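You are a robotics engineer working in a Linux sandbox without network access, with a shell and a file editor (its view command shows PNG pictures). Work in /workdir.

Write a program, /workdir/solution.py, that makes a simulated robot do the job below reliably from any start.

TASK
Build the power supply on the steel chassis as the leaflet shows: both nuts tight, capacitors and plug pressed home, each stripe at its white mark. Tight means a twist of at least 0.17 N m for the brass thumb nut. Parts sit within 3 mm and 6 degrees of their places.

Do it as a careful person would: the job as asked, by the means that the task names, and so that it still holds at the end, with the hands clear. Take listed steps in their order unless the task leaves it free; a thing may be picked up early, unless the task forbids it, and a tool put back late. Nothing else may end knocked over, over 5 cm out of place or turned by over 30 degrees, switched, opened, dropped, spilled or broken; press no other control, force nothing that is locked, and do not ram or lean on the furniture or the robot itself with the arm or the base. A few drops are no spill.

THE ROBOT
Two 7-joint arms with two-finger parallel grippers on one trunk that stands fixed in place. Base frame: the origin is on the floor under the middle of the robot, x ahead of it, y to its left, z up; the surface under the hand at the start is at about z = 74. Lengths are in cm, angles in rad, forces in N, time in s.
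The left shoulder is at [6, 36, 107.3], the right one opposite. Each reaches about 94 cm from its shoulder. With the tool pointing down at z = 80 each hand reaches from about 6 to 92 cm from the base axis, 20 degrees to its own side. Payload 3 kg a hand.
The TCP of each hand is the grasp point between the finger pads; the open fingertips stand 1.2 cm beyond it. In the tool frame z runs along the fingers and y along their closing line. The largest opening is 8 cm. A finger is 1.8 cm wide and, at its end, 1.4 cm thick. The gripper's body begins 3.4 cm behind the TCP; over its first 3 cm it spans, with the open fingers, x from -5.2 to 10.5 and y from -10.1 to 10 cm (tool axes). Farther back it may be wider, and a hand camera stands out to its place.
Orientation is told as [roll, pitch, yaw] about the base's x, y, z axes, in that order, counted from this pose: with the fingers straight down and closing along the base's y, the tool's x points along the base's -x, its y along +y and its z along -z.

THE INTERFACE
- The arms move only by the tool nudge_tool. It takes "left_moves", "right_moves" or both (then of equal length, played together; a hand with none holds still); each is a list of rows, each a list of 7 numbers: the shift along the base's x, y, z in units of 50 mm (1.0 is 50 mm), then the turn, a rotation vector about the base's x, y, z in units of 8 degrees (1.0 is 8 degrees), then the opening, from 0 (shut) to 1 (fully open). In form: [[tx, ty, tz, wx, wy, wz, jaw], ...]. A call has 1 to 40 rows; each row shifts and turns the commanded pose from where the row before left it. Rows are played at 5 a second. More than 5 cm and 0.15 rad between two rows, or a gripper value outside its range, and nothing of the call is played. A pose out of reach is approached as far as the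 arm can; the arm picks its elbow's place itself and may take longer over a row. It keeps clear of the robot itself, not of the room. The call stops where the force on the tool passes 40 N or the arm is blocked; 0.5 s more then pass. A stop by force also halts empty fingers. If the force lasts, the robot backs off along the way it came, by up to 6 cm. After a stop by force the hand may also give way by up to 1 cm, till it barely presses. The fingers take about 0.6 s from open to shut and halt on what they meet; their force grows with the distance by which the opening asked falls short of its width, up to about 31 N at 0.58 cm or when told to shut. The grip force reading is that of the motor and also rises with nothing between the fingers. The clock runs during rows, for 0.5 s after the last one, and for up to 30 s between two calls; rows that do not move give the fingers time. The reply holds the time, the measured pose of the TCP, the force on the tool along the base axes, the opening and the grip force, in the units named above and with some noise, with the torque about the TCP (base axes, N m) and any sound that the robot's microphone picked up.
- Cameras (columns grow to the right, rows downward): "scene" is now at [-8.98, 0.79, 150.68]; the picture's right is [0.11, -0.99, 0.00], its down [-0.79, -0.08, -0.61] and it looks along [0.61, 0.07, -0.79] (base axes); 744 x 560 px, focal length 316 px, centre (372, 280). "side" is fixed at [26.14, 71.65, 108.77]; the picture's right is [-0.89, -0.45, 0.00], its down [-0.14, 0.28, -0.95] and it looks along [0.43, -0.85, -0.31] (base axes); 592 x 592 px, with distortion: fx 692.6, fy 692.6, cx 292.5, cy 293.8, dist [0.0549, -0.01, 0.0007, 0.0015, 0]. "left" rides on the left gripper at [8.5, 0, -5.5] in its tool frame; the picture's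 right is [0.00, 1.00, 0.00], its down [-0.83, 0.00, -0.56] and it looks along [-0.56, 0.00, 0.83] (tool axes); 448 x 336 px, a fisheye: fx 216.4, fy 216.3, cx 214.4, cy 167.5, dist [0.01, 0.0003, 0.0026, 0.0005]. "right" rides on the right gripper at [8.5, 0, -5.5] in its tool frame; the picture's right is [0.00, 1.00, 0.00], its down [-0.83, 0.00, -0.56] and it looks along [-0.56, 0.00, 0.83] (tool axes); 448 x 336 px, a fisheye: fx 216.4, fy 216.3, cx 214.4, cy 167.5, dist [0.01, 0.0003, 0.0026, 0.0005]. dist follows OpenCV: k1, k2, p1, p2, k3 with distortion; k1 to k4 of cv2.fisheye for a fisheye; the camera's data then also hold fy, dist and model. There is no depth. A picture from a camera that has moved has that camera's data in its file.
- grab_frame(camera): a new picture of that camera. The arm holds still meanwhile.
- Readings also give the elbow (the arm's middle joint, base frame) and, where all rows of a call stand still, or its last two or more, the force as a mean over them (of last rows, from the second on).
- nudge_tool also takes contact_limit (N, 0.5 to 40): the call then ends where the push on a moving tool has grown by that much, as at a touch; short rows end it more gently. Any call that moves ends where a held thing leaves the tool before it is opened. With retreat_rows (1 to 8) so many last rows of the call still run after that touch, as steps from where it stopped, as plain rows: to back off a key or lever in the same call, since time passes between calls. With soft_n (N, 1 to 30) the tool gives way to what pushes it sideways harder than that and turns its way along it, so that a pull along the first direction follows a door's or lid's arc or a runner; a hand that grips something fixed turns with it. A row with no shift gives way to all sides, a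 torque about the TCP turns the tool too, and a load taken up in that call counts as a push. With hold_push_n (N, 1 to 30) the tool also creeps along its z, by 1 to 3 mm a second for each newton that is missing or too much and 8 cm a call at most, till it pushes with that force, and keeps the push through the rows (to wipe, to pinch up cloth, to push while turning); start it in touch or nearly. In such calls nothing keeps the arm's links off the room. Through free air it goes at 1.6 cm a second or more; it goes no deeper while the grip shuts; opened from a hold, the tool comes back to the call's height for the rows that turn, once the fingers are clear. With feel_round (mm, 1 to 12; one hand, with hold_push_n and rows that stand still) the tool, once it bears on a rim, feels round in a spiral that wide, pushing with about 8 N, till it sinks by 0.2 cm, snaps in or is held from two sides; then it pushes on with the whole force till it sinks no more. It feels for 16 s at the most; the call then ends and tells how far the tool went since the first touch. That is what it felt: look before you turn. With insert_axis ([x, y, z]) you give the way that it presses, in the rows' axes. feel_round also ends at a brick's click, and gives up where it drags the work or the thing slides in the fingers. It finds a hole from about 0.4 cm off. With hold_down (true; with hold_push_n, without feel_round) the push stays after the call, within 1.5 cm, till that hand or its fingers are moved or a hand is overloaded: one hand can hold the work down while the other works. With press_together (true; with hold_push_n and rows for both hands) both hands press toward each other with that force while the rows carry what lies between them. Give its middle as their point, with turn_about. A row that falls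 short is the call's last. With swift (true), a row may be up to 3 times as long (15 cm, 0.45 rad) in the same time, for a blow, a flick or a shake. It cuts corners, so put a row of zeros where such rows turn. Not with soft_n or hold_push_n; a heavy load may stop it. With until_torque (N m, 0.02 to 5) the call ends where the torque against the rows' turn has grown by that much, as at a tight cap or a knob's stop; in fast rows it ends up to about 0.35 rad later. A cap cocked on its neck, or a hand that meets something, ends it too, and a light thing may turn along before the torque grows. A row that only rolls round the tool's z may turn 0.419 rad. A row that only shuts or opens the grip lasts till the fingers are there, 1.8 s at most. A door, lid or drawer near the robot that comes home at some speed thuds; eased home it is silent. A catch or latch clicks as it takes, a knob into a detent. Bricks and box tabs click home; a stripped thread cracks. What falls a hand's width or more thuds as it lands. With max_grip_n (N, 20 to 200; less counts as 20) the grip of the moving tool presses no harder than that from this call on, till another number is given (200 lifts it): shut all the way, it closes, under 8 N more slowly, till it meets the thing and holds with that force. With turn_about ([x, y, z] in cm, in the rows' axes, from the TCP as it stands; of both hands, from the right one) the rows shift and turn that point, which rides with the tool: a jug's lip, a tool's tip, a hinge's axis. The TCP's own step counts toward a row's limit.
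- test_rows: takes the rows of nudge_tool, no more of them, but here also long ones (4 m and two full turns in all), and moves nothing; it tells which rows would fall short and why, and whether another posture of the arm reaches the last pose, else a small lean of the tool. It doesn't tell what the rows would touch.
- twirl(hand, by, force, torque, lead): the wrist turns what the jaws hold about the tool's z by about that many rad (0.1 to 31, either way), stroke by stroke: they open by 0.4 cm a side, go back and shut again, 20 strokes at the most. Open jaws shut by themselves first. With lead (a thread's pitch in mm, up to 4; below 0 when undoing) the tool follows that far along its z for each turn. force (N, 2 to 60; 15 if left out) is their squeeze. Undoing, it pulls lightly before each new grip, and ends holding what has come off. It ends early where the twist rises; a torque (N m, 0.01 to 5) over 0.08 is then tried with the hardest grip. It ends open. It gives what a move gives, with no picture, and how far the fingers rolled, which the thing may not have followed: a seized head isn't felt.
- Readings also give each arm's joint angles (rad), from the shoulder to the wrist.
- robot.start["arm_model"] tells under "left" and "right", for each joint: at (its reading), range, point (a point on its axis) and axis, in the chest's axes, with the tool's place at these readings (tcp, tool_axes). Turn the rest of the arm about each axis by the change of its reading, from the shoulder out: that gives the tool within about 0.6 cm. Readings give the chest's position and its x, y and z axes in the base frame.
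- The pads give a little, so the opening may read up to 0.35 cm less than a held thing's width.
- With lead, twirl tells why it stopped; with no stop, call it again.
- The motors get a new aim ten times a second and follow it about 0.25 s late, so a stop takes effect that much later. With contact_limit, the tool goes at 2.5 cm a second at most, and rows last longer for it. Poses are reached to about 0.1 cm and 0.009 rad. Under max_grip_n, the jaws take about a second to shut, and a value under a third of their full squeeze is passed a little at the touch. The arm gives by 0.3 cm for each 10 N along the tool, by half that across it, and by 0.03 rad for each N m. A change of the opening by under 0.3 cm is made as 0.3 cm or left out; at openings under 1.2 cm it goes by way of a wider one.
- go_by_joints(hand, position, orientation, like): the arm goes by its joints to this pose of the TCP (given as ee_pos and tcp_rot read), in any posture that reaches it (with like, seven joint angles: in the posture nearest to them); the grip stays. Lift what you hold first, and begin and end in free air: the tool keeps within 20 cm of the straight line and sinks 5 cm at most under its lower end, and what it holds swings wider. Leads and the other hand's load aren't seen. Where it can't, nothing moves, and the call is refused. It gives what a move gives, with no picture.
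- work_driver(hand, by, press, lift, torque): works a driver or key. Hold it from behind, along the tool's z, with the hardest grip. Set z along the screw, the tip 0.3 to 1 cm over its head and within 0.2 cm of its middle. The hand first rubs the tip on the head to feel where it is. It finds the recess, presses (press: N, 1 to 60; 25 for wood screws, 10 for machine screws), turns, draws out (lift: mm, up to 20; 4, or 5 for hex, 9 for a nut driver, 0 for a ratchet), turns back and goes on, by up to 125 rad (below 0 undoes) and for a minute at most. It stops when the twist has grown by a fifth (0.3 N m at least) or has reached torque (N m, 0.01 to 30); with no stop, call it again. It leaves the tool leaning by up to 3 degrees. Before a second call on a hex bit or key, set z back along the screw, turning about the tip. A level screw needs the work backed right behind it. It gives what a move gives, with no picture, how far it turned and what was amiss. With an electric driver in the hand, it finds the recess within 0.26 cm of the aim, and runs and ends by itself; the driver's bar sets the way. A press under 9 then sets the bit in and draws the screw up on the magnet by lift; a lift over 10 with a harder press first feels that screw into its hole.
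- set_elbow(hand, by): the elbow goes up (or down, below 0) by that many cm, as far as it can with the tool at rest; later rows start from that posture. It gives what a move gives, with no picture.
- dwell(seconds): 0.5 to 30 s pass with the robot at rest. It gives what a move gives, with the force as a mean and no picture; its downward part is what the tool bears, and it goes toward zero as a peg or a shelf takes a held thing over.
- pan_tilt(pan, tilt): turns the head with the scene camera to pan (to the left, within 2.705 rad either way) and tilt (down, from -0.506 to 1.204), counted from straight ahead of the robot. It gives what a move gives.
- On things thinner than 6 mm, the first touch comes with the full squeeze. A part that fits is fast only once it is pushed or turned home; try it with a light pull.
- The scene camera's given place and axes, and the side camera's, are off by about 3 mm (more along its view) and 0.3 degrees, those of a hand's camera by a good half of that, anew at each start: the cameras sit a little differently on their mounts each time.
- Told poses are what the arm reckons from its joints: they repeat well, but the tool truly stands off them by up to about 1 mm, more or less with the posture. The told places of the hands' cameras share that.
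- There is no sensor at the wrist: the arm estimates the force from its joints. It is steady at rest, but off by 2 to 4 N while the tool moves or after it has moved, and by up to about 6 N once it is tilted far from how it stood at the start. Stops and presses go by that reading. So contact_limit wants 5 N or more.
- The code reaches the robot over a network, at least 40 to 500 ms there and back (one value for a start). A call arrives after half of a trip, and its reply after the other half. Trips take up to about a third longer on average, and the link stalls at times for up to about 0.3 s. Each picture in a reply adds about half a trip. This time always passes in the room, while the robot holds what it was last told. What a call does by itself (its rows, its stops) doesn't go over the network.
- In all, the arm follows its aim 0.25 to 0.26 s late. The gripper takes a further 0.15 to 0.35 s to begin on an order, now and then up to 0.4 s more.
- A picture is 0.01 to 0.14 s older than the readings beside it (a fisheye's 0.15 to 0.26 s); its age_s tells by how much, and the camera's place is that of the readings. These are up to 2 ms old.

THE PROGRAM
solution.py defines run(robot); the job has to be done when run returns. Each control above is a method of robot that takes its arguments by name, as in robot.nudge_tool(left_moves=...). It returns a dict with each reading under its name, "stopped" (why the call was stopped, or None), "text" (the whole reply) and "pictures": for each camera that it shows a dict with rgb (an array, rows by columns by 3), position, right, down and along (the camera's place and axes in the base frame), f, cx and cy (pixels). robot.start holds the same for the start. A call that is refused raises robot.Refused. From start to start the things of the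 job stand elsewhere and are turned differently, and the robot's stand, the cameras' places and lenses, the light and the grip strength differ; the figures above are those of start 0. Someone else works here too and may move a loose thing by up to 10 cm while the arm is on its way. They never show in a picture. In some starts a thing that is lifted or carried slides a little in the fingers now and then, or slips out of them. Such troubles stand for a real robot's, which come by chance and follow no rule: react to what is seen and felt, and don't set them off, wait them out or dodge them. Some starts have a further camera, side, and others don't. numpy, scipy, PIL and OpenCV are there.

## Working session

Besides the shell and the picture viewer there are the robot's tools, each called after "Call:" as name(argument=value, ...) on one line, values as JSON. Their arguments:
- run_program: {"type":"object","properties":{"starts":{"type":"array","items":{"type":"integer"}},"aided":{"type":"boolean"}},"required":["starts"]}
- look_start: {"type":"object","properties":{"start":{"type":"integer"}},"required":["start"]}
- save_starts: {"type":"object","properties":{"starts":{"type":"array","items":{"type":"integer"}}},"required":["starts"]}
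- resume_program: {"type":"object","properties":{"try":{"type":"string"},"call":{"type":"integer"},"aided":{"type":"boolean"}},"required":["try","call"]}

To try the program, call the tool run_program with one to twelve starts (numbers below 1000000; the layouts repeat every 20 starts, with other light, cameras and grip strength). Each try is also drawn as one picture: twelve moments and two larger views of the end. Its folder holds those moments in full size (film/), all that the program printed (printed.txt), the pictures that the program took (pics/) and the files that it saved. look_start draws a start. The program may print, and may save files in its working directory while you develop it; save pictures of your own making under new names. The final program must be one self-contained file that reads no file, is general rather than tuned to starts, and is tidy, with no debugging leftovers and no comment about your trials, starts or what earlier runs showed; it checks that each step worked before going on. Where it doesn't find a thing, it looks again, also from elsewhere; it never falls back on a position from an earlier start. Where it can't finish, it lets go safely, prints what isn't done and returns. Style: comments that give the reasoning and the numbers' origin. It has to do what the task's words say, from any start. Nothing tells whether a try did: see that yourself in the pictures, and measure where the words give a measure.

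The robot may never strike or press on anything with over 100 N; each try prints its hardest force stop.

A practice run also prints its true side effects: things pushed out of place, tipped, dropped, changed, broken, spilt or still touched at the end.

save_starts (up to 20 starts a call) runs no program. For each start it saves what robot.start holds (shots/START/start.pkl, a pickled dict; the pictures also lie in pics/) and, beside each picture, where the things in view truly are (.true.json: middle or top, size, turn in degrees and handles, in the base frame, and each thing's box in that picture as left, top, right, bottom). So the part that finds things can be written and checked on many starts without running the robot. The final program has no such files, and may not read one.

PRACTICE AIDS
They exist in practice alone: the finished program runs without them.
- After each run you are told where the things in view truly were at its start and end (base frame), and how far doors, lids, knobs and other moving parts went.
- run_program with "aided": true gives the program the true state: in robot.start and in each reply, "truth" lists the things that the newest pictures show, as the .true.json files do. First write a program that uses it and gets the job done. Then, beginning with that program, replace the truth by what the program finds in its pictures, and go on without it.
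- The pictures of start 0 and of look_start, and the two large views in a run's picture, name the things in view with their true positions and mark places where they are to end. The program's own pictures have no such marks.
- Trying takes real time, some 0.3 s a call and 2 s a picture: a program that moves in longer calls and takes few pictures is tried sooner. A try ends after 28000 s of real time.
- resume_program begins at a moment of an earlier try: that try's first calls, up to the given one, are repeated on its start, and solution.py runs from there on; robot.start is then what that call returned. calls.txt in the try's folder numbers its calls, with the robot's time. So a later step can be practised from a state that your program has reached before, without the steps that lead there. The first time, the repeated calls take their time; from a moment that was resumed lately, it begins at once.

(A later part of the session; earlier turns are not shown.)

```bash
cd /workdir && cat src/30_vision.py
```

```text
# ---------------------------------------------------------------------------- pictures

def cast(solids, pose, camera, rays):
    """Which face each ray (3 x n, camera axes) meets, 0 for none, and at what distance."""
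    seen_from = (inv(pose) @ camera).astype(np.float32)
    eye, rays = seen_from[:3, 3], seen_from[:3, :3] @ rays
    rays[rays == 0] = 1e-9
    face = np.zeros(rays.shape[1], np.uint8)
    depth = np.full(rays.shape[1], 1e4, np.float32)
    paints = list(dict.fromkeys(solid.paint for solid in solids))
    for solid in solids:
        middle, half = (solid.low + solid.high) / 2 - eye, (solid.high - solid.low) / 2
        tangent = middle @ middle - half @ half     # only rays through its bounding ball count
        some = np.flatnonzero(middle @ rays > (np.sqrt(tangent) if tangent > 0 else -1e4))
        way = rays[:, some]
        centre, reach = middle[:, None] / way, np.abs(half[:, None] / way)
        enter, leave = centre - reach, centre + reach
        if solid.round:
            flat = way[0] ** 2 + way[1] ** 2
            nearest = (middle[0] * way[0] + middle[1] * way[1]) / flat
            chord = half[0] ** 2 * flat - (middle[0] * way[1] - middle[1] * way[0]) ** 2
            chord = np.sign(chord) * np.sqrt(np.abs(chord)) / flat
            enter[:2], leave[:2] = nearest - chord, nearest + chord
        first = enter.max(0)
        hit = (first > 0) & (first < leave.min(0)) & (first < depth[some])
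        side = enter[:, hit].argmax(0) if solid.faceted else 0
        face[some[hit]] = 1 + 3 * paints.index(solid.paint) + side
        depth[some[hit]] = first[hit]
    return face, depth


class Lens(namedtuple("Lens", "fx fy cx cy dist width height")):
    """A hand camera's fisheye, after OpenCV's model."""

    def stretch(self, angle):
        return 1 + sum(k * angle ** (2 * i + 2) for i, k in enumerate(self.dist))

    def rays(self, u, v):
        x, y = (np.ravel(u) - self.cx) / self.fx, (np.ravel(v) - self.cy) / self.fy
        angle = radius = np.hypot(x, y) + 1e-9
        for _ in range(3):
            angle = radius / self.stretch(angle)
        side = np.sin(angle) / radius
        return np.array([x * side, y * side, np.cos(angle)], np.float32)

    def pixels(self, points):
        x, y, z = np.moveaxis(points, -1, 0)
        radius = np.hypot(x, y) + 1e-9
        angle = np.arctan2(radius, z)
        scale = angle * self.stretch(angle) / radius
        return np.stack([self.cx + self.fx * scale * x, self.cy + self.fy * scale * y], -1)

    @lru_cache(maxsize=4)
    def all_rays(self):
        return self.rays(*np.meshgrid(np.arange(self.width), np.arange(self.height)))


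def told_camera(picture):
    pose = shift(*picture["position"])
    axes = np.array([picture["right"], picture["down"], picture["along"]]).T
    pose[:3, :3] = Rotation.from_matrix(axes).as_matrix()
    return pose


def grown(mask, pixels):
    return cv2.dilate(mask.astype(np.uint8), np.ones((2 * pixels + 1,) * 2, np.uint8)) > 0


class View:
    """A hand camera's picture, its pose, and which pixels show the bench unhindered."""

    def __init__(self, picture, tool, mount, opening):
        self.rgb = picture["rgb"].astype(np.float32)
        height, width = self.rgb.shape[:2]
        self.lens = Lens(picture["f"], picture["fy"], picture["cx"], picture["cy"],
                         tuple(picture["dist"]), width, height)
        self.tool, self.camera = tool, tool @ mount
        # The lens's circle ends about 60 degrees off its axis.
        self.clear = self.lens.all_rays()[2].reshape(height, width) > np.cos(57 * DEG)
        self.hide(gripper_solids(opening), tool)

    def outline(self, solids, pose):
        face = cast(solids, pose, self.camera, self.lens.all_rays())[0]
        return face.reshape(self.clear.shape) > 0

    def hide(self, solids, pose):
        self.clear &= ~grown(self.outline(solids, pose), 2)

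    def within(self, solids, pose):
        """A copy of this view that shows nothing but the solids."""
        part = copy(self)
        part.clear = self.clear & self.outline(solids, pose)
        return part

    def pixels(self, points):
        return self.lens.pixels(apply(inv(self.camera), points))

    def on_level(self, u, v, z):
        """Where the rays of these pixels cross the height z."""
        rays = (self.camera[:3, :3] @ self.lens.rays(u, v)).T
        reach = (z - self.camera[2, 3]) / np.minimum(rays[:, 2], -1e-3)
        return self.camera[:3, 3] + reach[:, None] * rays


def blurred(image, sigma):
    return cv2.GaussianBlur(image, (0, 0), sigma)


def slopes(image):
    return [cv2.Sobel(image, cv2.CV_32F, dx, 1 - dx, ksize=1, scale=0.5) for dx in (1, 0)]


def dot(a, b):
    return np.einsum("...c,...c->...", a, b)


def bounds(solids):
    return np.min([s.low for s in solids], 0), np.max([s.high for s in solids], 0)


class Patch:
    """The part of a view around one thing, shrunk by a whole factor, to compare drawings with."""

    # Four rays a pixel, each in a row and a column of its own: edges move in quarter pixels.
    SAMPLES = np.array([[-1, -3], [3, -1], [1, 3], [-3, 1]]) / 8

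    def __init__(self, view, solids, pose, shrink):
        self.view, self.shrink = view, shrink
        frame = list(product(*np.linspace(*bounds(solids), 4).T))
        frame = view.pixels(apply(pose, frame))
        size = view.lens.width, view.lens.height
        left, top = np.clip(frame.min(0) - 9 * shrink, 0, size).astype(int)
        right, bottom = np.clip(frame.max(0) + 9 * shrink, 0, size).astype(int)
        self.size = rows, columns = (bottom - top) // shrink, (right - left) // shrink
        self.usable = min(self.size) > 12
        if not self.usable:
            return
        cut = np.s_[top:top + rows * shrink, left:left + columns * shrink]
        rgb, clear = (cv2.resize(image[cut].astype(np.float32), (columns, rows),
                                 interpolation=cv2.INTER_AREA) for image in (view.rgb, view.clear))
        self.rgb = blurred(rgb, 0.7)
        self.clear = (blurred(clear, 0.7) > 0.95).astype(np.float32)
        self.blur = np.hypot(0.7, 0.7 / shrink)     # ours, and about the lens's own
        u, v = np.meshgrid(left + (np.arange(columns) + 0.5) * shrink - 0.5,
                           top + (np.arange(rows) + 0.5) * shrink - 0.5)
        self.rays = np.hstack([view.lens.rays(u + du * shrink, v + dv * shrink)
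                               for du, dv in self.SAMPLES])

    def shares(self, solids, pose):
        """How much of each pixel each face takes, and the distance of the nearest surface."""
        face, depth = cast(solids, pose, self.view.camera, self.rays)
        face = face.reshape(4, *self.size)
        shares = {k: blurred((face == k).sum(0, dtype=np.uint8) * np.float32(0.25), self.blur)
                  for k in np.flatnonzero(np.bincount(face.ravel()))}
        depth = depth.reshape(4, *self.size).min(0)
        return shares, np.where(depth < 1e3, depth, cv2.erode(depth, np.ones((7, 7), np.uint8)))

    def colours(self, shares):
        """Each face's colour as this picture has it: one by least squares, then its shading."""
        table = np.array([share.ravel() for share in shares.values()])
        seen = table * self.clear.ravel()
        rgb = self.rgb.reshape(-1, 3)
        mean = rgb.mean(0)
        steady = 0.2 * np.eye(len(table), dtype=np.float32)
        plain = mean + np.linalg.solve(seen @ table.T + steady, seen @ (rgb - mean))
        rest = (rgb - table.T @ plain).reshape(self.rgb.shape)
        colours = {}
        for (k, share), colour in zip(shares.items(), plain):
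            pure = np.square(np.square(share)) * self.clear
            if pure.sum() > 12:
                weight = cv2.blur(pure, (11, 11))[..., None] + 0.02
                colour = colour + cv2.blur(rest * pure[..., None], (11, 11)) / weight
            colours[k] = colour
        return colours

    def drawing(self, solids, pose):
        shares, depth = self.shares(solids, pose)
        colours = self.colours(shares)
        return sum(share[..., None] * colours[k] for k, share in shares.items()), depth, shares

    def equations(self, solids, pose, pivot):
        """Normal equations for the shift, and the turn about pivot, that fit the drawing better."""
        drawing, depth, shares = self.drawing(solids, pose)
        across, down = slopes(drawing)
        miss = self.rgb - drawing
        edge = dot(across, across) + dot(down, down)
        # Faint and strong edges count alike, down to the grain of about 3 grey levels a pixel;
        # an edge that misses by over half a pixel counts less. The factor 4 makes ten pixels
        # of outline one reading that is good to 0.3 pixels.
        weight = self.clear / 4 / (blurred(edge, 1.5) + 9 + 4 * blurred(dot(miss, miss), 1.5))
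        use = (depth < 1e3) & (edge > 2) & (weight > 0)
        rays = self.rays.reshape(3, 4, *self.size)[:, 0, use].T
        points = rays * depth[use][:, None].astype(float)
        lens, axes = self.view.lens, self.view.camera[:3, :3]
        here = lens.pixels(points)
        flow = np.stack([lens.pixels(points + 0.01 * axis) - here for axis in axes], -1)
        flow /= 0.01 * self.shrink
        lever = apply(self.view.camera, points) - pivot
        flow = np.concatenate([flow, np.cross(lever[:, None], flow)], -1)
        change = -(across[use][..., None] * flow[:, :1] + down[use][..., None] * flow[:, 1:])
        # What another colour of a face would explain as well says nothing about the pose.
        table = np.array([share[use] for share in shares.values()])
        normal = (table * weight[use]) @ table.T
        normal += np.diag([(share * share * weight)[~use].sum() + 1e-4 for share in shares.values()])
        taken = np.linalg.solve(normal, (table * weight[use]) @ change.reshape(-1, 18))
        weighted = (change - (table.T @ taken).reshape(-1, 3, 6)) * weight[use][:, None, None]
        weighted = weighted.reshape(-1, 6)
        return weighted.T @ change.reshape(-1, 6), weighted.T @ miss[use].ravel()

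    def agreement(self, solids, pose):
        """How many edge pixels the drawing explains, and how many there are on and by the thing."""
        drawing, depth, _ = self.drawing(solids, pose)
        real = slopes(self.rgb)
        edge = sum(dot(s, s) for s in real)
        miss = sum(dot(a - b, a - b) for a, b in zip(real, slopes(drawing)))
        weight = self.clear * (depth < 1e3) / (blurred(np.maximum(edge, miss), 1.5) + 40)
        return np.array([((edge - miss) * weight).sum(), (edge * weight).sum()]) * self.shrink


Fit = namedtuple("Fit", "pose gain share information")


def fit(solids, guess, views, spread, frame=None, shrinks=(2, 1), rounds=6):
    """Move a drawing of the solids from the guess until it lies on the pictures.

    spread says how far the guess may be off along and about the axes of frame (by default the
    base's axes at the thing's origin). Gives the pose, how many of the edges it explains, their
    share of all, and the inverse covariance of the six steps.
    """
    frame = shift(*guess[:3, 3]) if frame is None else frame
    prior = np.diag(1 / np.maximum(spread, 1e-5) ** 2)
    steps, pose, information, patches = np.zeros(6), guess, np.zeros((6, 6)), []
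    for shrink in shrinks:
        patches = [p for p in (Patch(view, solids, pose, shrink) for view in views) if p.usable]
        for _ in range(rounds if patches else 0):
            axes = np.zeros((6, 6))
            axes[:3, :3] = frame[:3, :3]
            axes[3:, 3:] = frame[:3, :3] @ np.c_[turn(0, *steps[4:])[:3, :2], [0, 0, 1]]
            parts = [p.equations(solids, pose, apply(frame, steps[:3])) for p in patches]
            information = axes.T @ sum(part[0] for part in parts) @ axes
            pull = axes.T @ sum(part[1] for part in parts) - prior @ steps
            # The fitted shading takes up part of a miss, so the plain step falls short.
            step = 1.2 * np.linalg.solve(information + prior, pull)
            steps += step
            pose = frame @ shift(*steps[:3]) @ turn(*steps[3:]) @ inv(frame) @ guess
            if step @ information @ step < 0.1:
                break
    gain, edges = sum((p.agreement(solids, pose) for p in patches), np.array([0.0, 10.0]))
    return Fit(pose, gain, gain / edges, information)
```

```bash
cd /workdir && cat dev/shapes0.py && cat dev/vis0.py && cat dev/base.py
```

```text
def gripper_solids(opening):
    solids = [box("palm", 2.3, 10.2, (-3.3, -12))]
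    for side in (-1, 1):
        face = side * opening / 2
        solids += [box("pad", 0.95, (face - side * 0.05, face + side * 1.5), (-0.8, 1.22)),
                   box("neck", 1.05, (face + side * 0.2, face + side * 2.2), (-0.6, -1.8)),
                   box("root", 1.1, (face + side * 0.2, face + side * 2.8), (-1.5, -3.4))]
    return solids
P={}
P['chassis']=dict(px=11.5,py=6,pz=1.2,bx0=4.9,bx1=11.1,by=5.7,bz=2.2,cx=8,c1=3.5,c2=-.5,ring=1.56,hp=.5,hr=.13,pr=.22,mx=.62,my=1.87,mh=.22,ply=-4.3,pp=.508,tx=2.5,tw=.12,t0=-3.6,t1=5,s1=-7.5,s2=.5,h1=6.2,h2=3.2,sr=.25,gz=1.5,z0=0.1)
def chassis(px,py,pz,bx0,bx1,by,bz,cx,c1,c2,ring,hp,hr,pr,mx,my,mh,ply,pp,tx,tw,t0,t1,s1,s2,h1,h2,sr,gz,z0):
    s=[box('steel',px,py,(z0,pz)),box('green',(bx0,bx1),by,(gz,bz)),box('gap',(bx0+.002,bx1-.002),by-.002,(pz,gz),False),rod('stud',sr,(pz,h1),s1,faceted=False),rod('stud2',sr,(pz,h2),s2,faceted=False)]
    holes=[(cx+k*pp,ply) for k in(-1.5,-.5,1.5)]
    for c in(c1,c2):
        s+=[spot('ring',ring+.03,bz,cx,c),spot('inner',ring-.03,bz,cx,c,2),box('white',around(cx,mx),around(c-my,mh),around(bz,.002),False)]
        holes+=[(cx,c-hp),(cx,c+hp)]
    for x,y in holes: s+=[spot('pad',pr,bz,x,y,3),spot('hole',hr,bz,x,y,4)]
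    for k in(-1,1): s+=[box('track',around(cx+k*tx,tw),(t0,t1),around(bz,.002),False)]
    return s
P['rubber']=dict(r=2.6,t=.3,h=.3)
P['steel disc']=dict(r=2.4,t=.3,h=.3)
def disc(r,t,h): return [rod('a',r,(0,t)),spot('h',h,t),rod('peg',.17,(0,.4),faceted=False)]
P['transformer']=dict(r=2.9,e=.6,h=3.0,core=1.37,eye=.47,hole=.28,b0=.9,b1=2.1)
def transformer(r,e,h,core,eye,hole,b0,b1):
    s=[rod('copper',r-.02-e+e*np.cos(a),(e-e*np.sin(a),h-e+e*np.sin(a)),faceted=False) for a in np.radians([10,30,45,60,75,90])]
    return s+[rod('tape',r,(b0,b1),faceted=False),spot('core',core,h),spot('eye',eye,h,layer=2),spot('hole',hole,h,layer=3)]
P['sink']=dict(x=2.85,y=2.2,b=.3,h=2.1,f1=1.68,f2=2.23,t=.07,hole=.3)
def sink(x,y,b,h,f1,f2,t,hole):
    return [box('base',x-.01,y-.005,(0,b)),spot('hole',hole,b)]+[box('fin',around(k*f,t),y,(0,h)) for k in(-1,1) for f in(f1,f2,x-t)]
P['rectifier']=dict(a=1.43,b=.8,core=.94,eye=.42,hole=.28,h=1.8,t0=.55,t1=1.18,ty=1.05,tt=.04)
def rectifier(a,b,core,eye,hole,h,t0,t1,ty,tt):
    s=[box('case',a,a,(0,b)),box('core',core,core,around(b,.002),False),spot('eye',eye,b,layer=2),spot('hole',hole,b,layer=3)]
    for k in(-1,1): s+=[box('tab',(k*t0,k*t1),around(k*ty,tt),(b,h)),box('tab',around(-k*ty,tt),(k*t0,k*t1),(b,h))]
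    return s
P['nut']=dict(r=1.25,h=2.4,b=1.4,s=.5,hole=.25)
def nut(r,h,b,s,hole): return [rod('head',r,(b,h)),rod('shank',s,(0,b)),spot('hole',hole,h)]
P['capacitor']=dict(r=1.5,h=4.1,lid=1.2,sw=.4,pin=.7,pr=.07,e=.15,so=.02,tab=1.0)
def capacitor(r,h,lid,sw,pin,pr,e,so,tab):
    return [rod('sleeve',r,(0,h-e)),rod('sleeve',r-e*.6,(0.01,h)),spot('lid',lid,h),box('stripe',sw,(-tab,-r-so),(0.02,h+.005))]+[rod('pin',pr,(-pin,0),0,k*.5,False) for k in(-1,1)]
P['plug']=dict(x=1.2,y=.7,h=1.8,pin=.7,pr=.07,pp=.508,e0=.55,e1=1.05,ew=.18,sr=.17)
def plug(x,y,h,pin,pr,pp,e0,e1,ew,sr):
    s=[box('body',x,y,(0,h))]
    for k in(-1.5,-.5,1.5): s+=[rod('pin',pr,(-pin,0),k*pp,0,False),box('entry',around(k*pp,ew),around(-y,.002),(e0,e1),False),spot('screw',sr,h,k*pp)]
    return s
P['block']=dict(x=2.8,y=8.5,h=1.4,r=.75,y1=0,y2=6,y3=-5.8,pr=.21,pp=.508)
def block(x,y,h,r,y1,y2,y3,pr,pp):
    return [box('wood',x,y,(0,h)),spot('hole',r,h,0,y1),spot('hole2',r,h,0,y2)]+[spot('holes',pr,h,k*pp,y3) for k in(-1.5,-.5,1.5)]
F={'chassis':chassis,'rubber':disc,'steel disc':disc,'transformer':transformer,'sink':sink,'rectifier':rectifier,'nut':nut,'capacitor':capacitor,'plug':plug,'block':block}
P['print']=dict(c1=3.5,c2=-.5,ring=1.54,hp=.5,hr=.13,pr=.22,mx=.62,my=1.85,mh=.22,ply=-4.3,pp=.508,tx=2.5,tw=.12,t0=-3.7,t1=5,plx=0)
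def prints(c1,c2,ring,hp,hr,pr,mx,my,mh,ply,pp,tx,tw,t0,t1,plx):
    cx,bz=8,2.2; s=[]
    holes=[(cx+plx+k*pp,ply) for k in(-1.5,-.5,1.5)]
    for c in(c1,c2):
        s+=[spot('ring',ring+.03,bz,cx,c),spot('inner',ring-.03,bz,cx,c,2),box('white',around(cx,mx),around(c-my,mh),around(bz,.002),False)]
        holes+=[(cx,c-hp),(cx,c+hp)]
    for x,y in holes: s+=[spot('pad',pr,bz,x,y,3),spot('hole',hr,bz,x,y,4)]
    for k in(-1,1): s+=[box('track',around(cx+k*tx,tw),(t0,t1),around(bz,.002),False)]
    return s
P['chassis'].update(px=11.41,py=5.92,pz=1.57,z0=.4,bx0=4.89,bx1=11.1,by=5.6,bz=2.4,gz=1.57,ring=1.535,hr=.143,pr=.223,my=1.85,mh=.215,t0=-3.7,tw=.115,s1=-7.4,s2=.6,h2=3.4,sr=.24)
def chassis2(**k): return [s for s in chassis(**k) if s.paint!='gap']
P['print'].update(ring=1.535,hr=.143,pr=.223,mh=.215,tw=.115)
P['capacitor']=dict(r=1.5,h=4.1,lid=1.25,sw=.42,pin=.7,pr=.07,e=.15,so=.03,tab=.9,s2=.85,s3=.12)
def capacitor(r,h,lid,sw,pin,pr,e,so,tab,s2,s3):
    c=np.sqrt(r*r-s2*s2); rr=(s2*s2+(r+so-c)**2)/(2*(r+so-c))
    return [rod('sleeve',r,(e*.5,h-e*.5)),rod('sleeve',r-e*.5,(0.0,h)),spot('lid',lid,h),rod('stripe',rr,(s3,h-s3),0,rr-r-so,False),box('tab',sw,(-tab,-r),around(h,.02),False)]+[rod('pin',pr,(-pin,0),0,k*.5,False) for k in(-1,1)]
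F['capacitor']=capacitor
import sys,glob,time,pickle,os
os.environ['OMP_NUM_THREADS']='1'; os.environ['OPENBLAS_NUM_THREADS']='1'
sys.path.insert(0,'/workdir/dev')
from ortho import load,truth,tile
for f in('src/10_geometry.py','src/30_vision.py','dev/shapes0.py'): exec(compile(open('/workdir/'+f).read(),f,'exec'))
np.set_printoptions(precision=3,suppress=True,linewidth=200)
a=np.arctan2(8.5,12.5)
MOUNT=shift(8.5,0,-5.5); MOUNT[:3,:3]=np.array([[0,1,0],[-np.cos(a),0,-np.sin(a)],[-np.sin(a),0,np.cos(a)]]).T
def toolof(r):
    T=shift(*r['p']); T[:3,:3]=r['R']; return T
def overlay(v,solids,pose,s=3,crop=True,size=None):
    u,w=np.meshgrid((np.arange(448*s)+.5)/s-.5,(np.arange(336*s)+.5)/s-.5)
    im=cv2.resize(v.rgb[...,::-1],None,fx=s,fy=s,interpolation=cv2.INTER_CUBIC)
    m=cv2.resize(v.clear.astype(np.uint8),None,fx=s,fy=s,interpolation=cv2.INTER_NEAREST)
    if crop:
        px=v.pixels(apply(pose,list(product(*np.linspace(*bounds(solids),3).T))))
        lo,hi=px.min(0)-12,px.max(0)+12
        if size: c=(lo+hi)/2; lo,hi=c-size/2,c+size/2
        x0,y0=np.clip(lo*s,0,[446*s,334*s]).astype(int); x1,y1=np.maximum((hi*s).astype(int),[x0+4,y0+4]); c=np.s_[y0:y1,x0:x1]; u,w,im,m=u[c],w[c],im[c],m[c]
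    f=cast(solids,pose,v.camera,v.lens.rays(u,w))[0].reshape(u.shape)
    e=(f!=np.roll(f,1,0))|(f!=np.roll(f,1,1)); im=np.clip(im,0,255).copy()
    im[e]=im[e]*.4+np.array([0,255,255])*.6
    im[(m!=np.roll(m,1,0))|(m!=np.roll(m,1,1))]=(0,0,255)
    return im.astype(np.uint8)[::-1,::-1].copy()
def shape_step(fn,par,free,items,delta=0.03,spread=(1,1,1,.1,.1,.1)):
    """items: [view(s), pose]; one joint GN step on shape, poses eliminated"""
    n=len(free); H=np.eye(n)/0.2**2; b=np.zeros(n); keep=[]
    for it in items:
        views,pose=it[:2]; A=np.zeros((n+6,n+6)); g=np.zeros(n+6)
        for v in views:
            S=fn(**par); pa=Patch(v,S,pose,1)
            if not pa.usable: continue
            sh,_=pa.shares(S,pose); col=pa.colours(sh)
            def draw(S,pose):
                s=pa.shares(S,pose)[0]; return sum(x[...,None]*col.get(k,base) for k,x in s.items())
            base=sum(x[...,None]*col[k] for k,x in sh.items())
            ax,dn=slopes(base); miss=pa.rgb-base; edge=dot(ax,ax)+dot(dn,dn)
            w=pa.clear/4/(blurred(edge,1.5)+9+4*blurred(dot(miss,miss),1.5)); use=(blurred(edge,1)>2)&(w>0)
            J=[]
            for k in free:
                d=min(delta,abs(par[k])*.4) if 0<abs(par[k])<.08 else delta
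                J.append(((draw(fn(**{**par,k:par[k]+d}),pose)-draw(fn(**{**par,k:par[k]-d}),pose))/(2*d))[use].ravel())
            size=np.abs(bounds(S)).max()
            for i in range(6):
                d=np.eye(6)[i]*(delta if i<3 else delta/size*1.5)
                J.append(((draw(S,stepped(pose,d))-draw(S,stepped(pose,-d)))/(2*d[i]))[use].ravel())
            J=np.array(J,float); W=np.repeat(w[use],3)
            A+=(J*W)@J.T; g+=(J*W)@miss[use].ravel()
        Pi=np.diag(1/np.square(it[3] if len(it)>3 else spread)); A[n:,n:]+=Pi
        if len(it)>2: g[n:]-=Pi@difference(pose,it[2])
        Ci=inv(A[n:,n:]); H+=A[:n,:n]-A[:n,n:]@Ci@A[n:,:n]; b+=g[:n]-A[:n,n:]@Ci@g[n:]; keep.append((Ci,A[n:,:n],g[n:]))
    ds=np.clip(np.linalg.solve(H,b)*1.3,-.15,.15)
    for k,d in zip(free,ds): par[k]=round(float(par[k]+d),4)
    for it,(Ci,B,g) in zip(items,keep): it[1]=stepped(it[1],Ci@(g*1.3-B@ds))
    return ds,np.sqrt(np.diag(inv(H)))
import numpy as np, cv2, pickle, time
from scipy.spatial.transform import Rotation as Rot
np.set_printoptions(precision=3,suppress=True,linewidth=200)
DOWN = np.diag([-1.0, 1.0, -1.0])
def Rz(a): return Rot.from_rotvec([0,0,a]).as_matrix()
def Ry(a): return Rot.from_rotvec([0,a,0]).as_matrix()
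def Rx(a): return Rot.from_rotvec([a,0,0]).as_matrix()
D=np.pi/180

class Arm:
    def __init__(s, robot, side):
        s.robot, s.side = robot, side
        s.take(robot.start); s.jaw = min(1,s.width/8); s.cp,s.cR=s.p.copy(),s.R.copy()
    def take(s, r):
        s.r = r
        s.p = np.array(r[s.side+'_ee_pos'])
        s.R = Rot.from_euler('xyz', r[s.side+'_tcp_rot']).as_matrix() @ DOWN
        s.width = r[s.side+'_width']; s.F=np.array(r[s.side+'_wrist_force']); s.q=np.array(r[s.side+'_joint angles'])
        return r
    def sync(s): s.cp,s.cR=s.p.copy(),s.R.copy()
    def rows(s, p, R=None, jaw=None, step=3.0):
        p0,R0=s.cp,s.cR
        R = R0 if R is None else R
        if jaw is not None: s.jaw = jaw
        d = np.array(p,float)-p0; w = Rot.from_matrix(R@R0.T).as_rotvec()
        n = max(1,int(np.ceil(max(np.linalg.norm(d)/step, np.linalg.norm(w)/0.14))))
        s.cp,s.cR=np.array(p,float),R
        return [list(d/n/5)+list(w/n/(8*D))+[s.jaw]]*n
    def play(s, rows, **kw):
        for i in range(0,len(rows),40):
            r = s.take(s.robot.nudge_tool(**{s.side+'_moves':[list(map(float,x)) for x in rows[i:i+40]]}, **kw))
            if r['stopped']: print('STOP',r['stopped']); s.sync(); break
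        return r
    def go(s, p, R=None, jaw=None, step=3.0, still=0, quiet=False, **kw):
        rows=s.rows(p,R,jaw,step); R=s.cR
        r=s.play(rows+[[0]*6+[s.jaw]]*still, **kw)
        if not quiet: print(s.side,'go',np.round(p,2),'err',np.round(s.p-p,2), 'rot', np.round(Rot.from_matrix(s.R@R.T).as_rotvec(),3), 'F',s.F,'w',s.width,'t',r['time'],'q',s.q.round(2))
        return r
    def pic(s, name=None):
        r=s.robot.grab_frame(camera=s.side); 
        p=r['pictures'][s.side]; r['p']=s.p; r['R']=s.R; r['width']=s.width; r['q']=s.q; r['read']={k:v for k,v in s.r.items() if k!='pictures'}
        if name: pickle.dump(r,open(name+'.pkl','wb'))
        return r
CAM=np.array([8.5,0,-5.5])
def cam_pose(c, yaw, pitch):
    """tool pose for camera at c, looking `pitch` off straight down toward heading yaw"""
    R=Rz(yaw)@Ry(-(pitch-34.2*D))@DOWN
    return np.array(c,float)-R@CAM, R
```

```bash
cd /workdir && cat tmp/c4.py; echo ------; cat tmp/c5.py; echo ------; cat tmp/c9.py; echo -----; cat dev/e4.py; echo ----; cat dev/ortho.py; cat dev/mont.py; python3 tmp/tab.py | head -60
```

```text
exec(open('/workdir/dev/vis0.py').read())
from scipy.optimize import least_squares
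S=chassis2(**P['chassis']); PR=prints(**P['print']); out={}
for d in sorted(glob.glob('runs/00[56]*'))[int(sys.argv[1])::2]:
  for h in 'lr':
    obs=[]
    for f in sorted(glob.glob(d+f'/cal_{h}*.pkl')):
        r,p=load(f); t=truth(r,'chassis'); g=shift(*t['centre'][:2],74)@turn(z=t['yaw']*DEG)
        v=View(p,toolof(r),MOUNT,r['width']); v.clear=~grown(~v.clear,6)
        x=fit(S,g,[v],[1,1,1,.005,.005,.05],shrinks=(4,2)); x=x._replace(pose=x.pose@shift(0,0,.2))
        fr=shift(*apply(x.pose,[8,0,2.2]))
        x=fit(PR,x.pose,[v.within([box('a',around(8,2.95),(-5.4,5.45),around(2.2,.01))],x.pose)],[1,1,1,.02,.02,.05],frame=fr,shrinks=(2,1),rounds=10)
        obs.append((v.tool,x.pose,x.information,x.share,told_camera(p),g,f))
    if obs: out[d,h]=obs
pickle.dump(out,open(f'tmp/cal{sys.argv[1]}.pk','wb'))
------
exec(open('/workdir/dev/vis0.py').read())
from scipy.optimize import least_squares
out={**pickle.load(open('tmp/cal0.pk','rb')),**pickle.load(open('tmp/cal1.pk','rb'))}
B=shift(8,0,2.2); cal={}
for k,obs in sorted(out.items()):
    def res(x,raw=False):
        M=stepped(MOUNT,x[:6]); C=stepped(obs[0][5]@B,x[6:]); R=[]
        for tool,pose,info,*_ in obs:
            e=difference(tool@M@inv(tool@MOUNT)@pose@B,C)
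            cov=inv(info+1e-3*np.eye(6))+np.diag([.02]*3+[.001]*3)**2
            R.append(e if raw else np.linalg.cholesky(inv(cov)).T@e)
        return np.array(R) if raw else np.r_[np.ravel(R),x[:6]/([.3]*3+[.003]*3),x[9:11]/.001]
    s=least_squares(res,np.zeros(12)); e=res(s.x,True); cal[k]=(stepped(MOUNT,s.x[:6]),s.x[8])
    print(k[0][9:],k[1],'mount',s.x[:6],'chassis',s.x[6:],'sh',np.round([o[3] for o in obs],2))
    print('      rms',e.std(0),'max',np.abs(e).max(0))
print(np.sqrt(np.diag(inv(obs[1][2]))), np.sqrt(np.diag(inv(s.jac.T@s.jac))))
pickle.dump(cal,open('tmp/mounts.pk','wb'))
------
exec(open('/workdir/dev/vis0.py').read())
cal=pickle.load(open('tmp/mounts.pk','rb'))
ims=[]
for name,key,free in [('nut','nut','r h b s hole'),('rectifier','rectifier','a b core eye hole h t0 t1 ty'),('sink','sink','x y b h f1 f2 hole'),('rubber','disc','r t h'),('steel disc','disc','r t h'),('transformer','transformer','r e h core eye hole b0 b1'),('capacitor','capacitor','r h lid sw pin tab s2'),('plug','plug','x y h pin e0 e1 ew sr'),('block','block','x y h r y1 y2 y3 pr')][int(sys.argv[1])::2]:
    par=P[name]; fn=F[name]; S=fn(**par); items=[]
    for f in sorted(glob.glob(f'runs/005*/{key}_*.pkl')+glob.glob(f'runs/006*/low_{key}*.pkl')):
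        r,p=load(f); k=(os.path.dirname(f),list(r['pictures'])[0][0])
        v=View(p,toolof(r),cal[k][0],r['width'])
        try: t=truth(r,key,r['p'] if 'low' not in f else p['position']+10*p['along'])
        except IndexError: continue
        if key=='disc' and name not in t['name']: continue
        c=np.array(t['centre'])+[0,0,cal[k][1]-.2]; lo,hi=bounds(S); mid=(lo[2]+hi[2])/2
        if key=='disc': mid=.1
        if key=='sink': mid=1.0
        if key in('capacitor','plug') and not t['tilt']: mid=t['centre'][2]-75.4
        g=shift(*c)@turn(z=t['yaw']*DEG)@turn(x=-t['tilt']*DEG)@shift(0,0,-mid)
        sp=[.3,.3,.025,.002,.002,.05]
        x=fit(S,g,[v],sp); 
        if x.share>.25: items.append([[v],x.pose,g,sp])
        else: print('skip',f,x.share)
    free=free.split()
    for i in range(5): ds,sg=shape_step(fn,par,free,items)
    print(name,len(items),{k:round(par[k],3) for k in free},sg)
    S=fn(**par); print('  ',np.round([fit(S,it[1],it[0],sp,shrinks=(1,)).share for it in items],2),np.mean([difference(it[1],it[2]) for it in items],0))
    if name!='block': ims+=[overlay(it[0][0],S,it[1],3,size=104) for it in (items[0],items[len(items)//2],items[-1])]
tile(ims,6,f'tmp/m{sys.argv[1]}.png')
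-----
def run(robot):
    L,Rr=Arm(robot,'left'),Arm(robot,'right')
    T={}
    def note(r):
        for t in r['truth']: T[(t['name'],round(t['centre'][0]),round(t['centre'][1]))]=t
    note(robot.start)
    k=0
    for x,yl,yr in [(55,32,-28),(37,32,-28),(37,32,-7),(55,32,-7),(55,12,-28),(37,12,-28)]:
        a,b=L.rows([x,yl,94],DOWN,step=4.5),Rr.rows([x,yr,94],DOWN,step=4.5)
        n=max(len(a),len(b))+1; z=[[0]*6+[1]]
        r=robot.nudge_tool(left_moves=(a+z*n)[:n],right_moves=(b+z*n)[:n]); L.take(r); Rr.take(r)
        if k not in(2,3): note(L.pic(f'survey_l{k}'))
        if k<4: note(Rr.pic(f'survey_r{k}'))
        k+=1
    ch=[t for t in T.values() if 'chassis' in t['name']][-1]; c=np.array(ch['centre'])
    for A,sg in((L,1),(Rr,-1)):
        (Rr if A is L else L).go([42,-sg*40,97],DOWN,step=4.5,quiet=True)
        b=np.arctan2(c[1]-sg*36,c[0]-6)
        for i,(yaw,tilt) in enumerate([(sg*80,0),(0,0),(0,25),(0,-30),(-sg*80,0),(-sg*160,0)]):
            R=Rz(b+yaw*D)@Ry(-tilt*D)@DOWN
            A.go([c[0],c[1],85],R,still=1,step=4.5,quiet=True); A.pic(f'cal_{A.side[0]}{i}')
        A.go([c[0],c[1],88],Rz(b)@DOWN,quiet=True)
        j=0
        for t in list(T.values()):
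            n=t['name'].split()[-1]; p=np.array(t['centre'])
            if 'banana' in t['name'] or n not in('sink','rectifier','nut','capacitor','plug','disc','transformer','block'): continue
            if (p[1]>5)!=(A is L): continue
            z=t['foot_top_z'][1]+5
            A.go([p[0],p[1],88],DOWN,step=4.5,quiet=True); A.go([p[0],p[1],z],still=1,quiet=True); A.pic(f'{n}_{A.side[0]}{j}'); j+=1
            A.go([p[0],p[1],88],quiet=True)
----
import sys; sys.path.insert(0,'/workdir/dev')
from base import *
def load(f):
    r=pickle.load(open(f,'rb')); return r,list(r['pictures'].values())[0]
def proj(p,X):
    M=np.array([p['right'],p['down'],p['along']]); c=(X-p['position'])@M.T
    r=np.hypot(c[...,0],c[...,1])+1e-9; t=np.arctan2(r,c[...,2]); k=p['dist']
    td=t*(1+k[0]*t**2+k[1]*t**4+k[2]*t**6+k[3]*t**8)
    return np.stack([p['cx']+p['f']*td*c[...,0]/r,p['cy']+p['fy']*td*c[...,1]/r],-1)
def plane(p,o,ex,ey,w,h,s=60,grid=True):
    u,v=np.meshgrid((np.arange(int(w*s))-w*s/2)/s,-(np.arange(int(h*s))-h*s/2)/s)
    uv=proj(p,np.array(o)+u[...,None]*np.array(ex)+v[...,None]*np.array(ey)).astype(np.float32)
    im=cv2.remap(p['rgb'][...,::-1].copy(),uv[...,0],uv[...,1],cv2.INTER_CUBIC)
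    if grid:
        for a in np.arange(-int(w),int(w)+1)/2:
            for b in np.arange(-int(h),int(h)+1)/2:
                x,y=int(round(w*s/2+a*s)),int(round(h*s/2-b*s))
                cv2.circle(im,(x,y),3 if a==b==0 else 1 if a%1==0 and b%1==0 else 0,(0,0,255) if a%1==0 and b%1==0 else (0,255,255),-1)
    return im
def truth(r,name,near=None):
    c=[t for t in r['truth'] if name in t['name'] and ('block' not in t['name'] or name=='block') and 'banana' not in t['name']]
    if near is not None: c.sort(key=lambda t:np.linalg.norm(np.array(t['centre'][:2])-near[:2]))
    return c[0]
def tile(ims,c,o='/workdir/tmp/m.png'):
    h=max(i.shape[0] for i in ims); w=max(i.shape[1] for i in ims); n=-(-len(ims)//c)
    M=np.zeros((n*h,c*w,3),np.uint8)
    for k,i in enumerate(ims): M[k//c*h:k//c*h+i.shape[0],k%c*w:k%c*w+i.shape[1]]=i
    cv2.imwrite(o,M)
import sys,cv2,numpy as np,glob,argparse,os
a=argparse.ArgumentParser(); a.add_argument('f',nargs='+'); a.add_argument('-c',type=int,default=3); a.add_argument('-s',type=float,default=1); a.add_argument('-r',action='store_true'); a.add_argument('-o',default='/workdir/tmp/m.png'); a.add_argument('-b',default='')
a=a.parse_args()
ims=[]
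for f in a.f:
    im=cv2.imread(f)
    if a.b:
        x0,y0,x1,y1=map(int,a.b.split(',')); im=im[y0:y1,x0:x1]
    if a.r: im=im[::-1,::-1]
    im=cv2.resize(im,None,fx=a.s,fy=a.s,interpolation=cv2.INTER_CUBIC if a.s>=1 else cv2.INTER_AREA)
    cv2.putText(im,os.path.basename(f)[:-4],(3,14),0,0.45,(0,255,255),1)
    ims.append(im)
h=max(i.shape[0] for i in ims); w=max(i.shape[1] for i in ims)
n=-(-len(ims)//a.c)
M=np.zeros((n*h,a.c*w,3),np.uint8)
for k,i in enumerate(ims): M[k//a.c*h:k//a.c*h+i.shape[0],k%a.c*w:k%a.c*w+i.shape[1]]=i
cv2.imwrite(a.o,M)
== 0 ['scene', 'right', 'left', 'side'] [47.14, 21.98, 105.28] [55.62, -20.86, 99.35] [-0.01, 0.0, 107.28] scene [ -8.98   0.79 150.68] 316.3 None hand 216.4 (336, 448, 3) fisheye
  capac 55,-24,75.5 y-167 T90 | capac 70,-27,75.5 y-69 T90 | nut 49,-20,75.2 y108 | nut 54,-11,75.2 y-25 | block 67,-12,74.7 y-88 | sink 47,-9,75.0 y-24 | plug 61,-12,75.9 y92 | board 56,25,75.3 y-87 | trans 46,10,75.5 y179 | disc 49,25,76.3 y93 | disc 56,25,76.3 y93 | recti 73,7,74.9 y-143 | chass 62,5,77.1 y-90 | disc 63,26,76.3 y93
== 1 ['scene', 'right', 'left', 'side'] [57.97, 17.59, 104.63] [62.91, -29.84, 108.62] [0.01, -0.0, 107.31] scene [ -8.86  -0.23 150.81] 365.0 None hand 216.4 (336, 448, 3) fisheye
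  capac 53,-34,75.5 y-135 T90 | capac 60,-24,77.2 y86 | nut 39,-21,75.2 y95 | nut 40,-28,75.2 y-154 | wall 52,37,74.1 y0 | block 60,-24,74.7 y-94 | sink 42,-9,75.0 y-37 | leafl 81,0,87.3 y-93 | plug 48,-25,74.7 y173 T90 | board 57,20,75.3 y-99 | trans 41,16,75.5 y-178 | disc 50,21,76.3 y81 | disc 57,20,76.3 y81 | recti 43,-16,74.9 y-65 | chass 59,-3,77.1 y-99 | disc 64,19,76.3 y81
== 2 ['scene', 'right', 'left', 'side'] [63.11, 23.15, 100.22] [53.4, -21.42, 107.93] [0.02, -0.01, 107.3] scene [ -9.38   1.01 150.22] 292.3 None hand 216.4 (336, 448, 3) fisheye
  capac 52,-25,75.5 y122 T90 | capac 62,-22,75.5 y-30 T90 | nut 30,-16,75.2 y19 | nut 40,-13,75.2 y-164 | block 54,-16,74.7 y-90 | sink 42,-23,75.0 y13 | leafl 76,6,87.3 y-92 | plug 40,-8,74.7 y-179 T90 | board 48,29,75.3 y-106 | trans 38,12,75.5 y76 | disc 41,31,76.3 y74 | disc 48,29,76.3 y74 | recti 41,-3,74.9 y-133 | chass 52,5,77.1 y-90 | disc 55,27,76.3 y74
== 3 ['scene', 'right', 'left', 'side'] [50.09, 29.94, 99.67] [54.62, -8.51, 98.3] [0.0, 0.0, 107.29] scene [-9.3000e+00  1.0000e-01  1.5023e+02] 293.5 None hand 216.4 (336, 448, 3) fisheye
  capac 52,-22,75.5 y139 T90 | capac 58,-13,77.2 y83 | nut 31,-11,75.2 y117 | nut 37,-13,75.2 y-169 | wall 42,47,74.1 y0 | block 52,-12,74.7 y-97 | sink 33,-3,75.0 y160 | leafl 75,8,87.3 y-90 | plug 39,-25,74.7 y152 T90 | board 48,28,75.3 y-64 | trans 30,21,75.5 y1 | disc 42,25,76.3 y116 | disc 48,28,76.3 y116 | recti 59,16,74.9 y-75 | chass 47,5,77.1 y-90 | disc 54,32,76.3 y116
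== 4 ['scene', 'right', 'left', 'side'] [57.25, 25.74, 100.79] [51.17, -11.96, 108.01] [0.01, 0.01, 107.29] scene [ -9.19   0.36 150.38] 322.9 None hand 216.4 (336, 448, 3) fisheye
  capac 56,-20,77.2 y92 | capac 57,-29,75.5 y123 T90 | nut 30,-20,75.2 y-23 | nut 36,-7,75.2 y108 | wall 42,42,74.1 y0 | block 50,-20,74.7 y-88 | sink 37,0,75.0 y-98 | leafl 71,2,87.3 y-88 | plug 38,-15,74.7 y107 T90 | board 48,26,75.3 y-107 | trans 33,12,75.5 y-43 | disc 41,28,76.3 y73 | disc 48,26,76.3 y73 | recti 33,22,74.9 y12 | chass 50,-1,77.1 y80 | disc 55,24,76.3 y73
== 5 ['scene', 'right', 'left', 'side'] [45.59, 28.06, 103.13] [58.91, -18.71, 102.47] [-0.01, -0.0, 107.3] scene [ -9.22  -0.43 150.33] 354.9 None hand 216.4 (336, 448, 3) fisheye
  capac 50,-28,75.5 y-140 T90 | capac 55,-10,75.5 y101 T90 | nut 31,-1,75.2 y-65 | nut 38,-30,75.2 y-15 | wall 43,42,74.1 y0 | block 49,-20,74.7 y-90 | sink 29,18,75.0 y111 | leafl 75,0,87.3 y-90 | plug 44,-20,75.9 y90 | board 47,26,75.3 y-98 | trans 37,-11,75.5 y-161 | disc 40,27,76.3 y82 | disc 47,26,76.3 y82 | recti 62,-8,74.9 y91 | chass 51,5,77.1 y-169 | disc 54,26,76.3 y82
== 6 ['scene', 'right', 'left', 'side'] [59.38, 27.94, 103.16] [57.0, -26.99, 101.88] [0.01, 0.0, 107.29] scene [ -8.87  -0.   150.77] 327.1 None hand 216.4 (336, 448, 3) fisheye
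  capac 55,-20,77.2 y89 | capac 61,-20,77.2 y89 | nut 35,-6,75.2 y129 | nut 40,-1,75.2 y79 | block 55,-20,74.7 y-91 | sink 63,-8,75.0 y-58 | plug 50,-10,74.7 y-117 T90 | board 54,28,75.3 y-93 | trans 52,-2,75.5 y34 | disc 47,28,76.3 y87 | disc 54,28,76.3 y87 | recti 35,-20,74.9 y-79 | chass 56,12,77.1 y-15 | disc 61,27,76.3 y87
== 7 ['scene', 'right', 'left', 'side'] [49.08, 15.31, 105.6] [61.89, -27.16, 107.89] [0.01, -0.0, 107.29] scene [ -8.65  -0.83 151.15] 317.3 None hand 216.4 (336, 448, 3) fisheye
  capac 58,-31,75.5 y-139 T90 | capac 71,-27,75.5 y177 T90 | nut 40,-20,75.2 y51 | nut 41,-29,75.2 y25 | block 55,-18,74.7 y-85 | sink 48,-32,75.0 y-52 | plug 49,-19,75.9 y95 | board 50,22,75.3 y-85 | trans 46,-10,75.5 y-16 | disc 43,21,76.3 y95 | disc 50,22,76.3 y95 | recti 69,-10,74.9 y-115 | chass 57,0,77.1 y-90 | disc 57,22,76.3 y95
== 8 ['scene', 'right', 'left', 'side'] [56.55, 34.89, 101.87] [57.45, -21.95, 104.55] [0.01, 0.01, 107.31] scene [ -9.29   1.17 150.36] 287.4 None hand 216.4 (336, 448, 3) fisheye
  capac 46,-20,77.2 y99 | capac 52,-18,77.2 y99 | nut 32,-11,75.2 y126 | nut 40,-9,75.2 y-153 | wall 42,47,74.1 y0 | block 46,-20,74.7 y-81 | sink 31,17,75.0 y80 | plug 52,-6,74.7 y91 T90 | board 47,28,75.3 y-77 | trans 31,2,75.5 y-177 | disc 40,26,76.3 y103 | disc 47,28,76.3 y103 | recti 56,1,74.9 y-177 | chass 45,9,77.1 y86 | disc 54,30,76.3 y103
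== 9 ['scene', 'right', 'left', 'side'] [59.29, 15.08, 107.71] [43.9, -27.7, 107.44] [0.01, 0.01, 107.31] scene [-10.05  -1.43 149.6 ] 350.9 None hand 216.4 (336, 448, 3) fisheye
  capac 51,-35,75.5 y-139 T90 | capac 61,-36,75.5 y80 T90 | nut 33,-22,75.2 y-165 | nut 38,-19,75.2 y86 | block 49,-26,74.7 y-90 | sink 33,-7,75.0 y-145 | leafl 73,-4,87.3 y-90 | plug 38,-34,74.7 y-125 T90 | board 48,19,75.3 y-59 | trans 32,5,75.5 y89 | disc 42,16,76.3 y121 | disc 48,19,76.3 y121 | recti 58,-15,74.9 y-161 | chass 47,-5,77.1 y-90 | disc 54,23,76.3 y121
== 10 ['scene', 'right', 'left', 'side'] [58.63, 25.61, 101.55] [61.83, -26.97, 104.44] [-0.01, -0.02, 107.29] scene [-8.6800e+00 -1.0000e-01  1.5104e+02] 367.5 None hand 216.4 (336, 448, 3) fisheye
  capac 52,-19,77.2 y89 | capac 64,-26,75.5 y21 T90 | nut 39,-16,75.2 y42 | nut 47,-28,75.2 y132 | wall 53,42,74.1 y0 | block 52,-19,74.7 y-91 | sink 47,0,75.0 y165 | plug 57,-26,74.7 y-16 T90 | board 58,22,75.3 y-91 | trans 45,31,75.5 y126 | disc 51,22,76.3 y89 | disc 58,22,76.3 y89 | recti 49,13,74.9 y-31 | chass 62,-2,77.1 y-94 | disc 65,21,76.3 y89
== 11 ['scene', 'right', 'left', 'side'] [58.41, 26.35, 99.95] [58.26, -25.01, 101.47] [0.0, -0.01, 107.3] scene [ -8.82   0.72 150.89] 310.5 None hand 216.4 (336, 448, 3) fisheye
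  capac 60,-23,75.5 y65 T90 | capac 67,-23,75.5 y121 T90 | nut 38,-15,75.2 y97 | nut 42,1,75.2 y-26 | block 59,-16,74.7 y-90 | sink 44,-25,75.0 y3 | plug 48,-19,74.7 y-152 T90 | board 51,28,75.3 y-117 | trans 70,7,75.5 y-84 | disc 44,32,76.3 y63 | disc 51,28,76.3 y63 | recti 42,-7,74.9 y-12 | chass 57,5,77.1 y-90 | disc 57,25,76.3 y63
== 12 ['scene', 'right', 'left', 'side'] [50.72, 18.46, 101.15] [59.9, -25.41, 100.6] [-0.02, 0.02, 107.29] scene [ -8.89  -0.32 150.75] 286.3 None hand 216.4 (336, 448, 3) fisheye
  capac 53,-15,77.2 y86 | capac 54,-23,75.5 y-155 T90 | nut 39,-4,75.2 y-178 | nut 39,-15,75.2 y-6 | block 53,-15,74.7 y-94 | sink 36,7,75.0 y50 | plug 43,-24,74.7 y5 T90 | board 55,28,75.3 y-107 | trans 36,22,75.5 y-80 | disc 48,30,76.3 y73 | disc 55,28,76.3 y73 | recti 38,-26,74.9 y1 | chass 56,4,77.1 y21 | disc 62,26,76.3 y73
== 13 ['scene', 'right', 'left', 'side'] [48.99, 16.08, 106.13] [48.17, -18.63, 103.88] [-0.01, -0.01, 107.29] scene [ -8.82  -0.37 150.86] 293.8 None hand 216.4 (336, 448, 3) fisheye
  capac 61,-28,75.5 y171 T90 | capac 63,-16,77.2 y97 | nut 38,-18,75.2 y-112 | nut 44,-15,75.2 y-149 | block 57,-17,74.7 y-83 | sink 37,-1,75.0 y-101 | plug 48,-28,74.7 y-68 T90 | board 44,25,75.3 y-103 | trans 45,11,75.5 y-167 | disc 37,26,76.3 y77 | disc 44,25,76.3 y77 | recti 37,-9,74.9 y-119 | chass 56,-2,77.1 y-172 | disc 51,23,76.3 y77
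== 14 ['scene', 'right', 'left', 'side'] [65.2, 19.12, 101.02] [57.34, -29.51, 99.17] [0.0, -0.0, 107.3] scene [ -8.62  -0.57 151.16] 346.3 None hand 216.4 (336, 448, 3) fisheye
  capac 49,-31,75.5 y115 T90 | capac 66,-30,75.5 y-92 T90 | nut 42,-19,75.2 y40 | nut 48,-22,75.2 y-167 | block 60,-20,74.7 y-80 | sink 42,-29,75.0 y-109 | plug 55,-21,75.9 y100 | board 66,23,75.3 y-65 | trans 48,7,75.5 y115 | disc 60,20,76.3 y115 | disc 66,23,76.3 y115 | recti 43,-3,74.9 y-115 | chass 59,-7,77.1 y-1 | disc 72,26,76.3 y115
== 15 ['scene', 'right', 'left', 'side'] [55.08, 30.39, 104.48] [59.8, -16.27, 103.8] [0.01, 0.0, 107.3] scene [ -9.04   1.12 150.66] 303.4 None hand 216.4 (336, 448, 3) fisheye
  capac 51,-22,75.5 y-68 T90 | capac 62,-20,75.5 y-141 T90 | nut 40,-8,75.2 y122 | nut 40,3,75.2 y-126 | block 54,-10,74.7 y-90 | sink 38,42,75.0 y37 | plug 36,-18,74.7 y-179 T90 | board 50,30,75.3 y-90 | trans 38,20,75.5 y53 | disc 44,30,76.3 y90 | disc 50,30,76.3 y90 | recti 35,9,74.9 y-43 | chass 55,12,77.1 y63 | disc 58,30,76.3 y90
== 16 ['scene', 'right', 'left', 'side'] [66.16, 17.95, 105.43] [62.27, -31.18, 108.65] [0.0, -0.0, 107.29] scene [ -9.55  -0.63 149.99] 359.0 None hand 216.4 (336, 448, 3) fisheye
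  capac 61,-20,77.2 y101 | capac 66,-18,77.2 y101 | nut 44,-4,75.2 y-124 | nut 45,-28,75.2 y81 | block 61,-20,74.7 y-79 | sink 46,3,75.0 y-10 | leafl 84,-3,87.3 y-87 | plug 42,-20,74.7 y-124 T90 | board 59,25,75.3 y-73 | trans 41,24,75.5 y18 | disc 52,23,76.3 y107 | disc 59,25,76.3 y107 | recti 51,-32,74.9 y-60 | chass 60,4,77.1 y108 | disc 66,27,76.3 y107
== 17 ['scene', 'right', 'left', 'side'] [62.55, 26.4, 106.24] [61.68, -25.39, 98.47] [-0.01, -0.01, 107.28] scene [ -9.31  -0.59 150.24] 277.2 None hand 216.4 (336, 448, 3) fisheye
  capac 46,-36,75.5 y-50 T90 | capac 54,-35,75.5 y-109 T90 | nut 32,-19,75.2 y-14 | nut 38,-19,75.2 y-89 | block 49,-26,74.7 y-90 | sink 36,-12,75.0 y72 | leafl 72,4,87.3 y-87 | plug 41,-34,74.7 y-125 T90 | board 47,21,75.3 y-105 | trans 35,-2,75.5 y-104 | disc 40,22,76.3 y75 | disc 47,21,76.3 y75 | recti 29,18,74.9 y69 | chass 47,-5,77.1 y-90 | disc 54,19,76.3 y75
== 18 ['scene', 'right', 'left', 'side'] [58.7, 23.16, 106.04] [61.77, -21.49, 104.89] [0.01, 0.01, 107.29] scene [ -9.01   0.73 150.65] 309.3 None hand 216.4 (336, 448, 3) fisheye
  capac 54,-26,75.5 y-83 T90 | capac 70,-21,75.5 y-134 T90 | nut 37,-9,75.2 y-18 | nut 41,-26,75.2 y-6 | block 47,-18,74.7 y-90 | sink 34,-1,75.0 y113 | leafl 71,10,87.3 y-91 | plug 41,-18,75.9 y90 | board 46,25,75.3 y-85 | trans 36,36,75.5 y-168 | disc 39,24,76.3 y95 | disc 46,25,76.3 y95 | recti 62,-22,74.9 y-62 | chass 47,5,77.1 y-90 | disc 53,26,76.3 y95
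== 19 ['scene', 'right', 'left', 'side'] [59.24, 20.48, 100.66] [62.53, -21.78, 106.09] [-0.0, 0.0, 107.3] scene [ -9.2    1.37 150.51] 295.5 None hand 216.4 (336, 448, 3) fisheye
  capac 58,-25,75.5 y29 T90 | capac 66,-24,75.5 y57 T90 | nut 32,-6,75.2 y-90 | nut 38,-7,75.2 y104 | block 49,-16,74.7 y-90 | sink 33,14,75.0 y-54 | leafl 73,6,87.3 y-92 | plug 40,2,74.7 y-13 T90 | board 45,26,75.3 y-88 | trans 39,36,75.5 y-125 | disc 38,26,76.3 y92 | disc 45,26,76.3 y92 | recti 35,-16,74.9 y3 | chass 52,8,77.1 y104 | disc 52,27,76.3 y92
```

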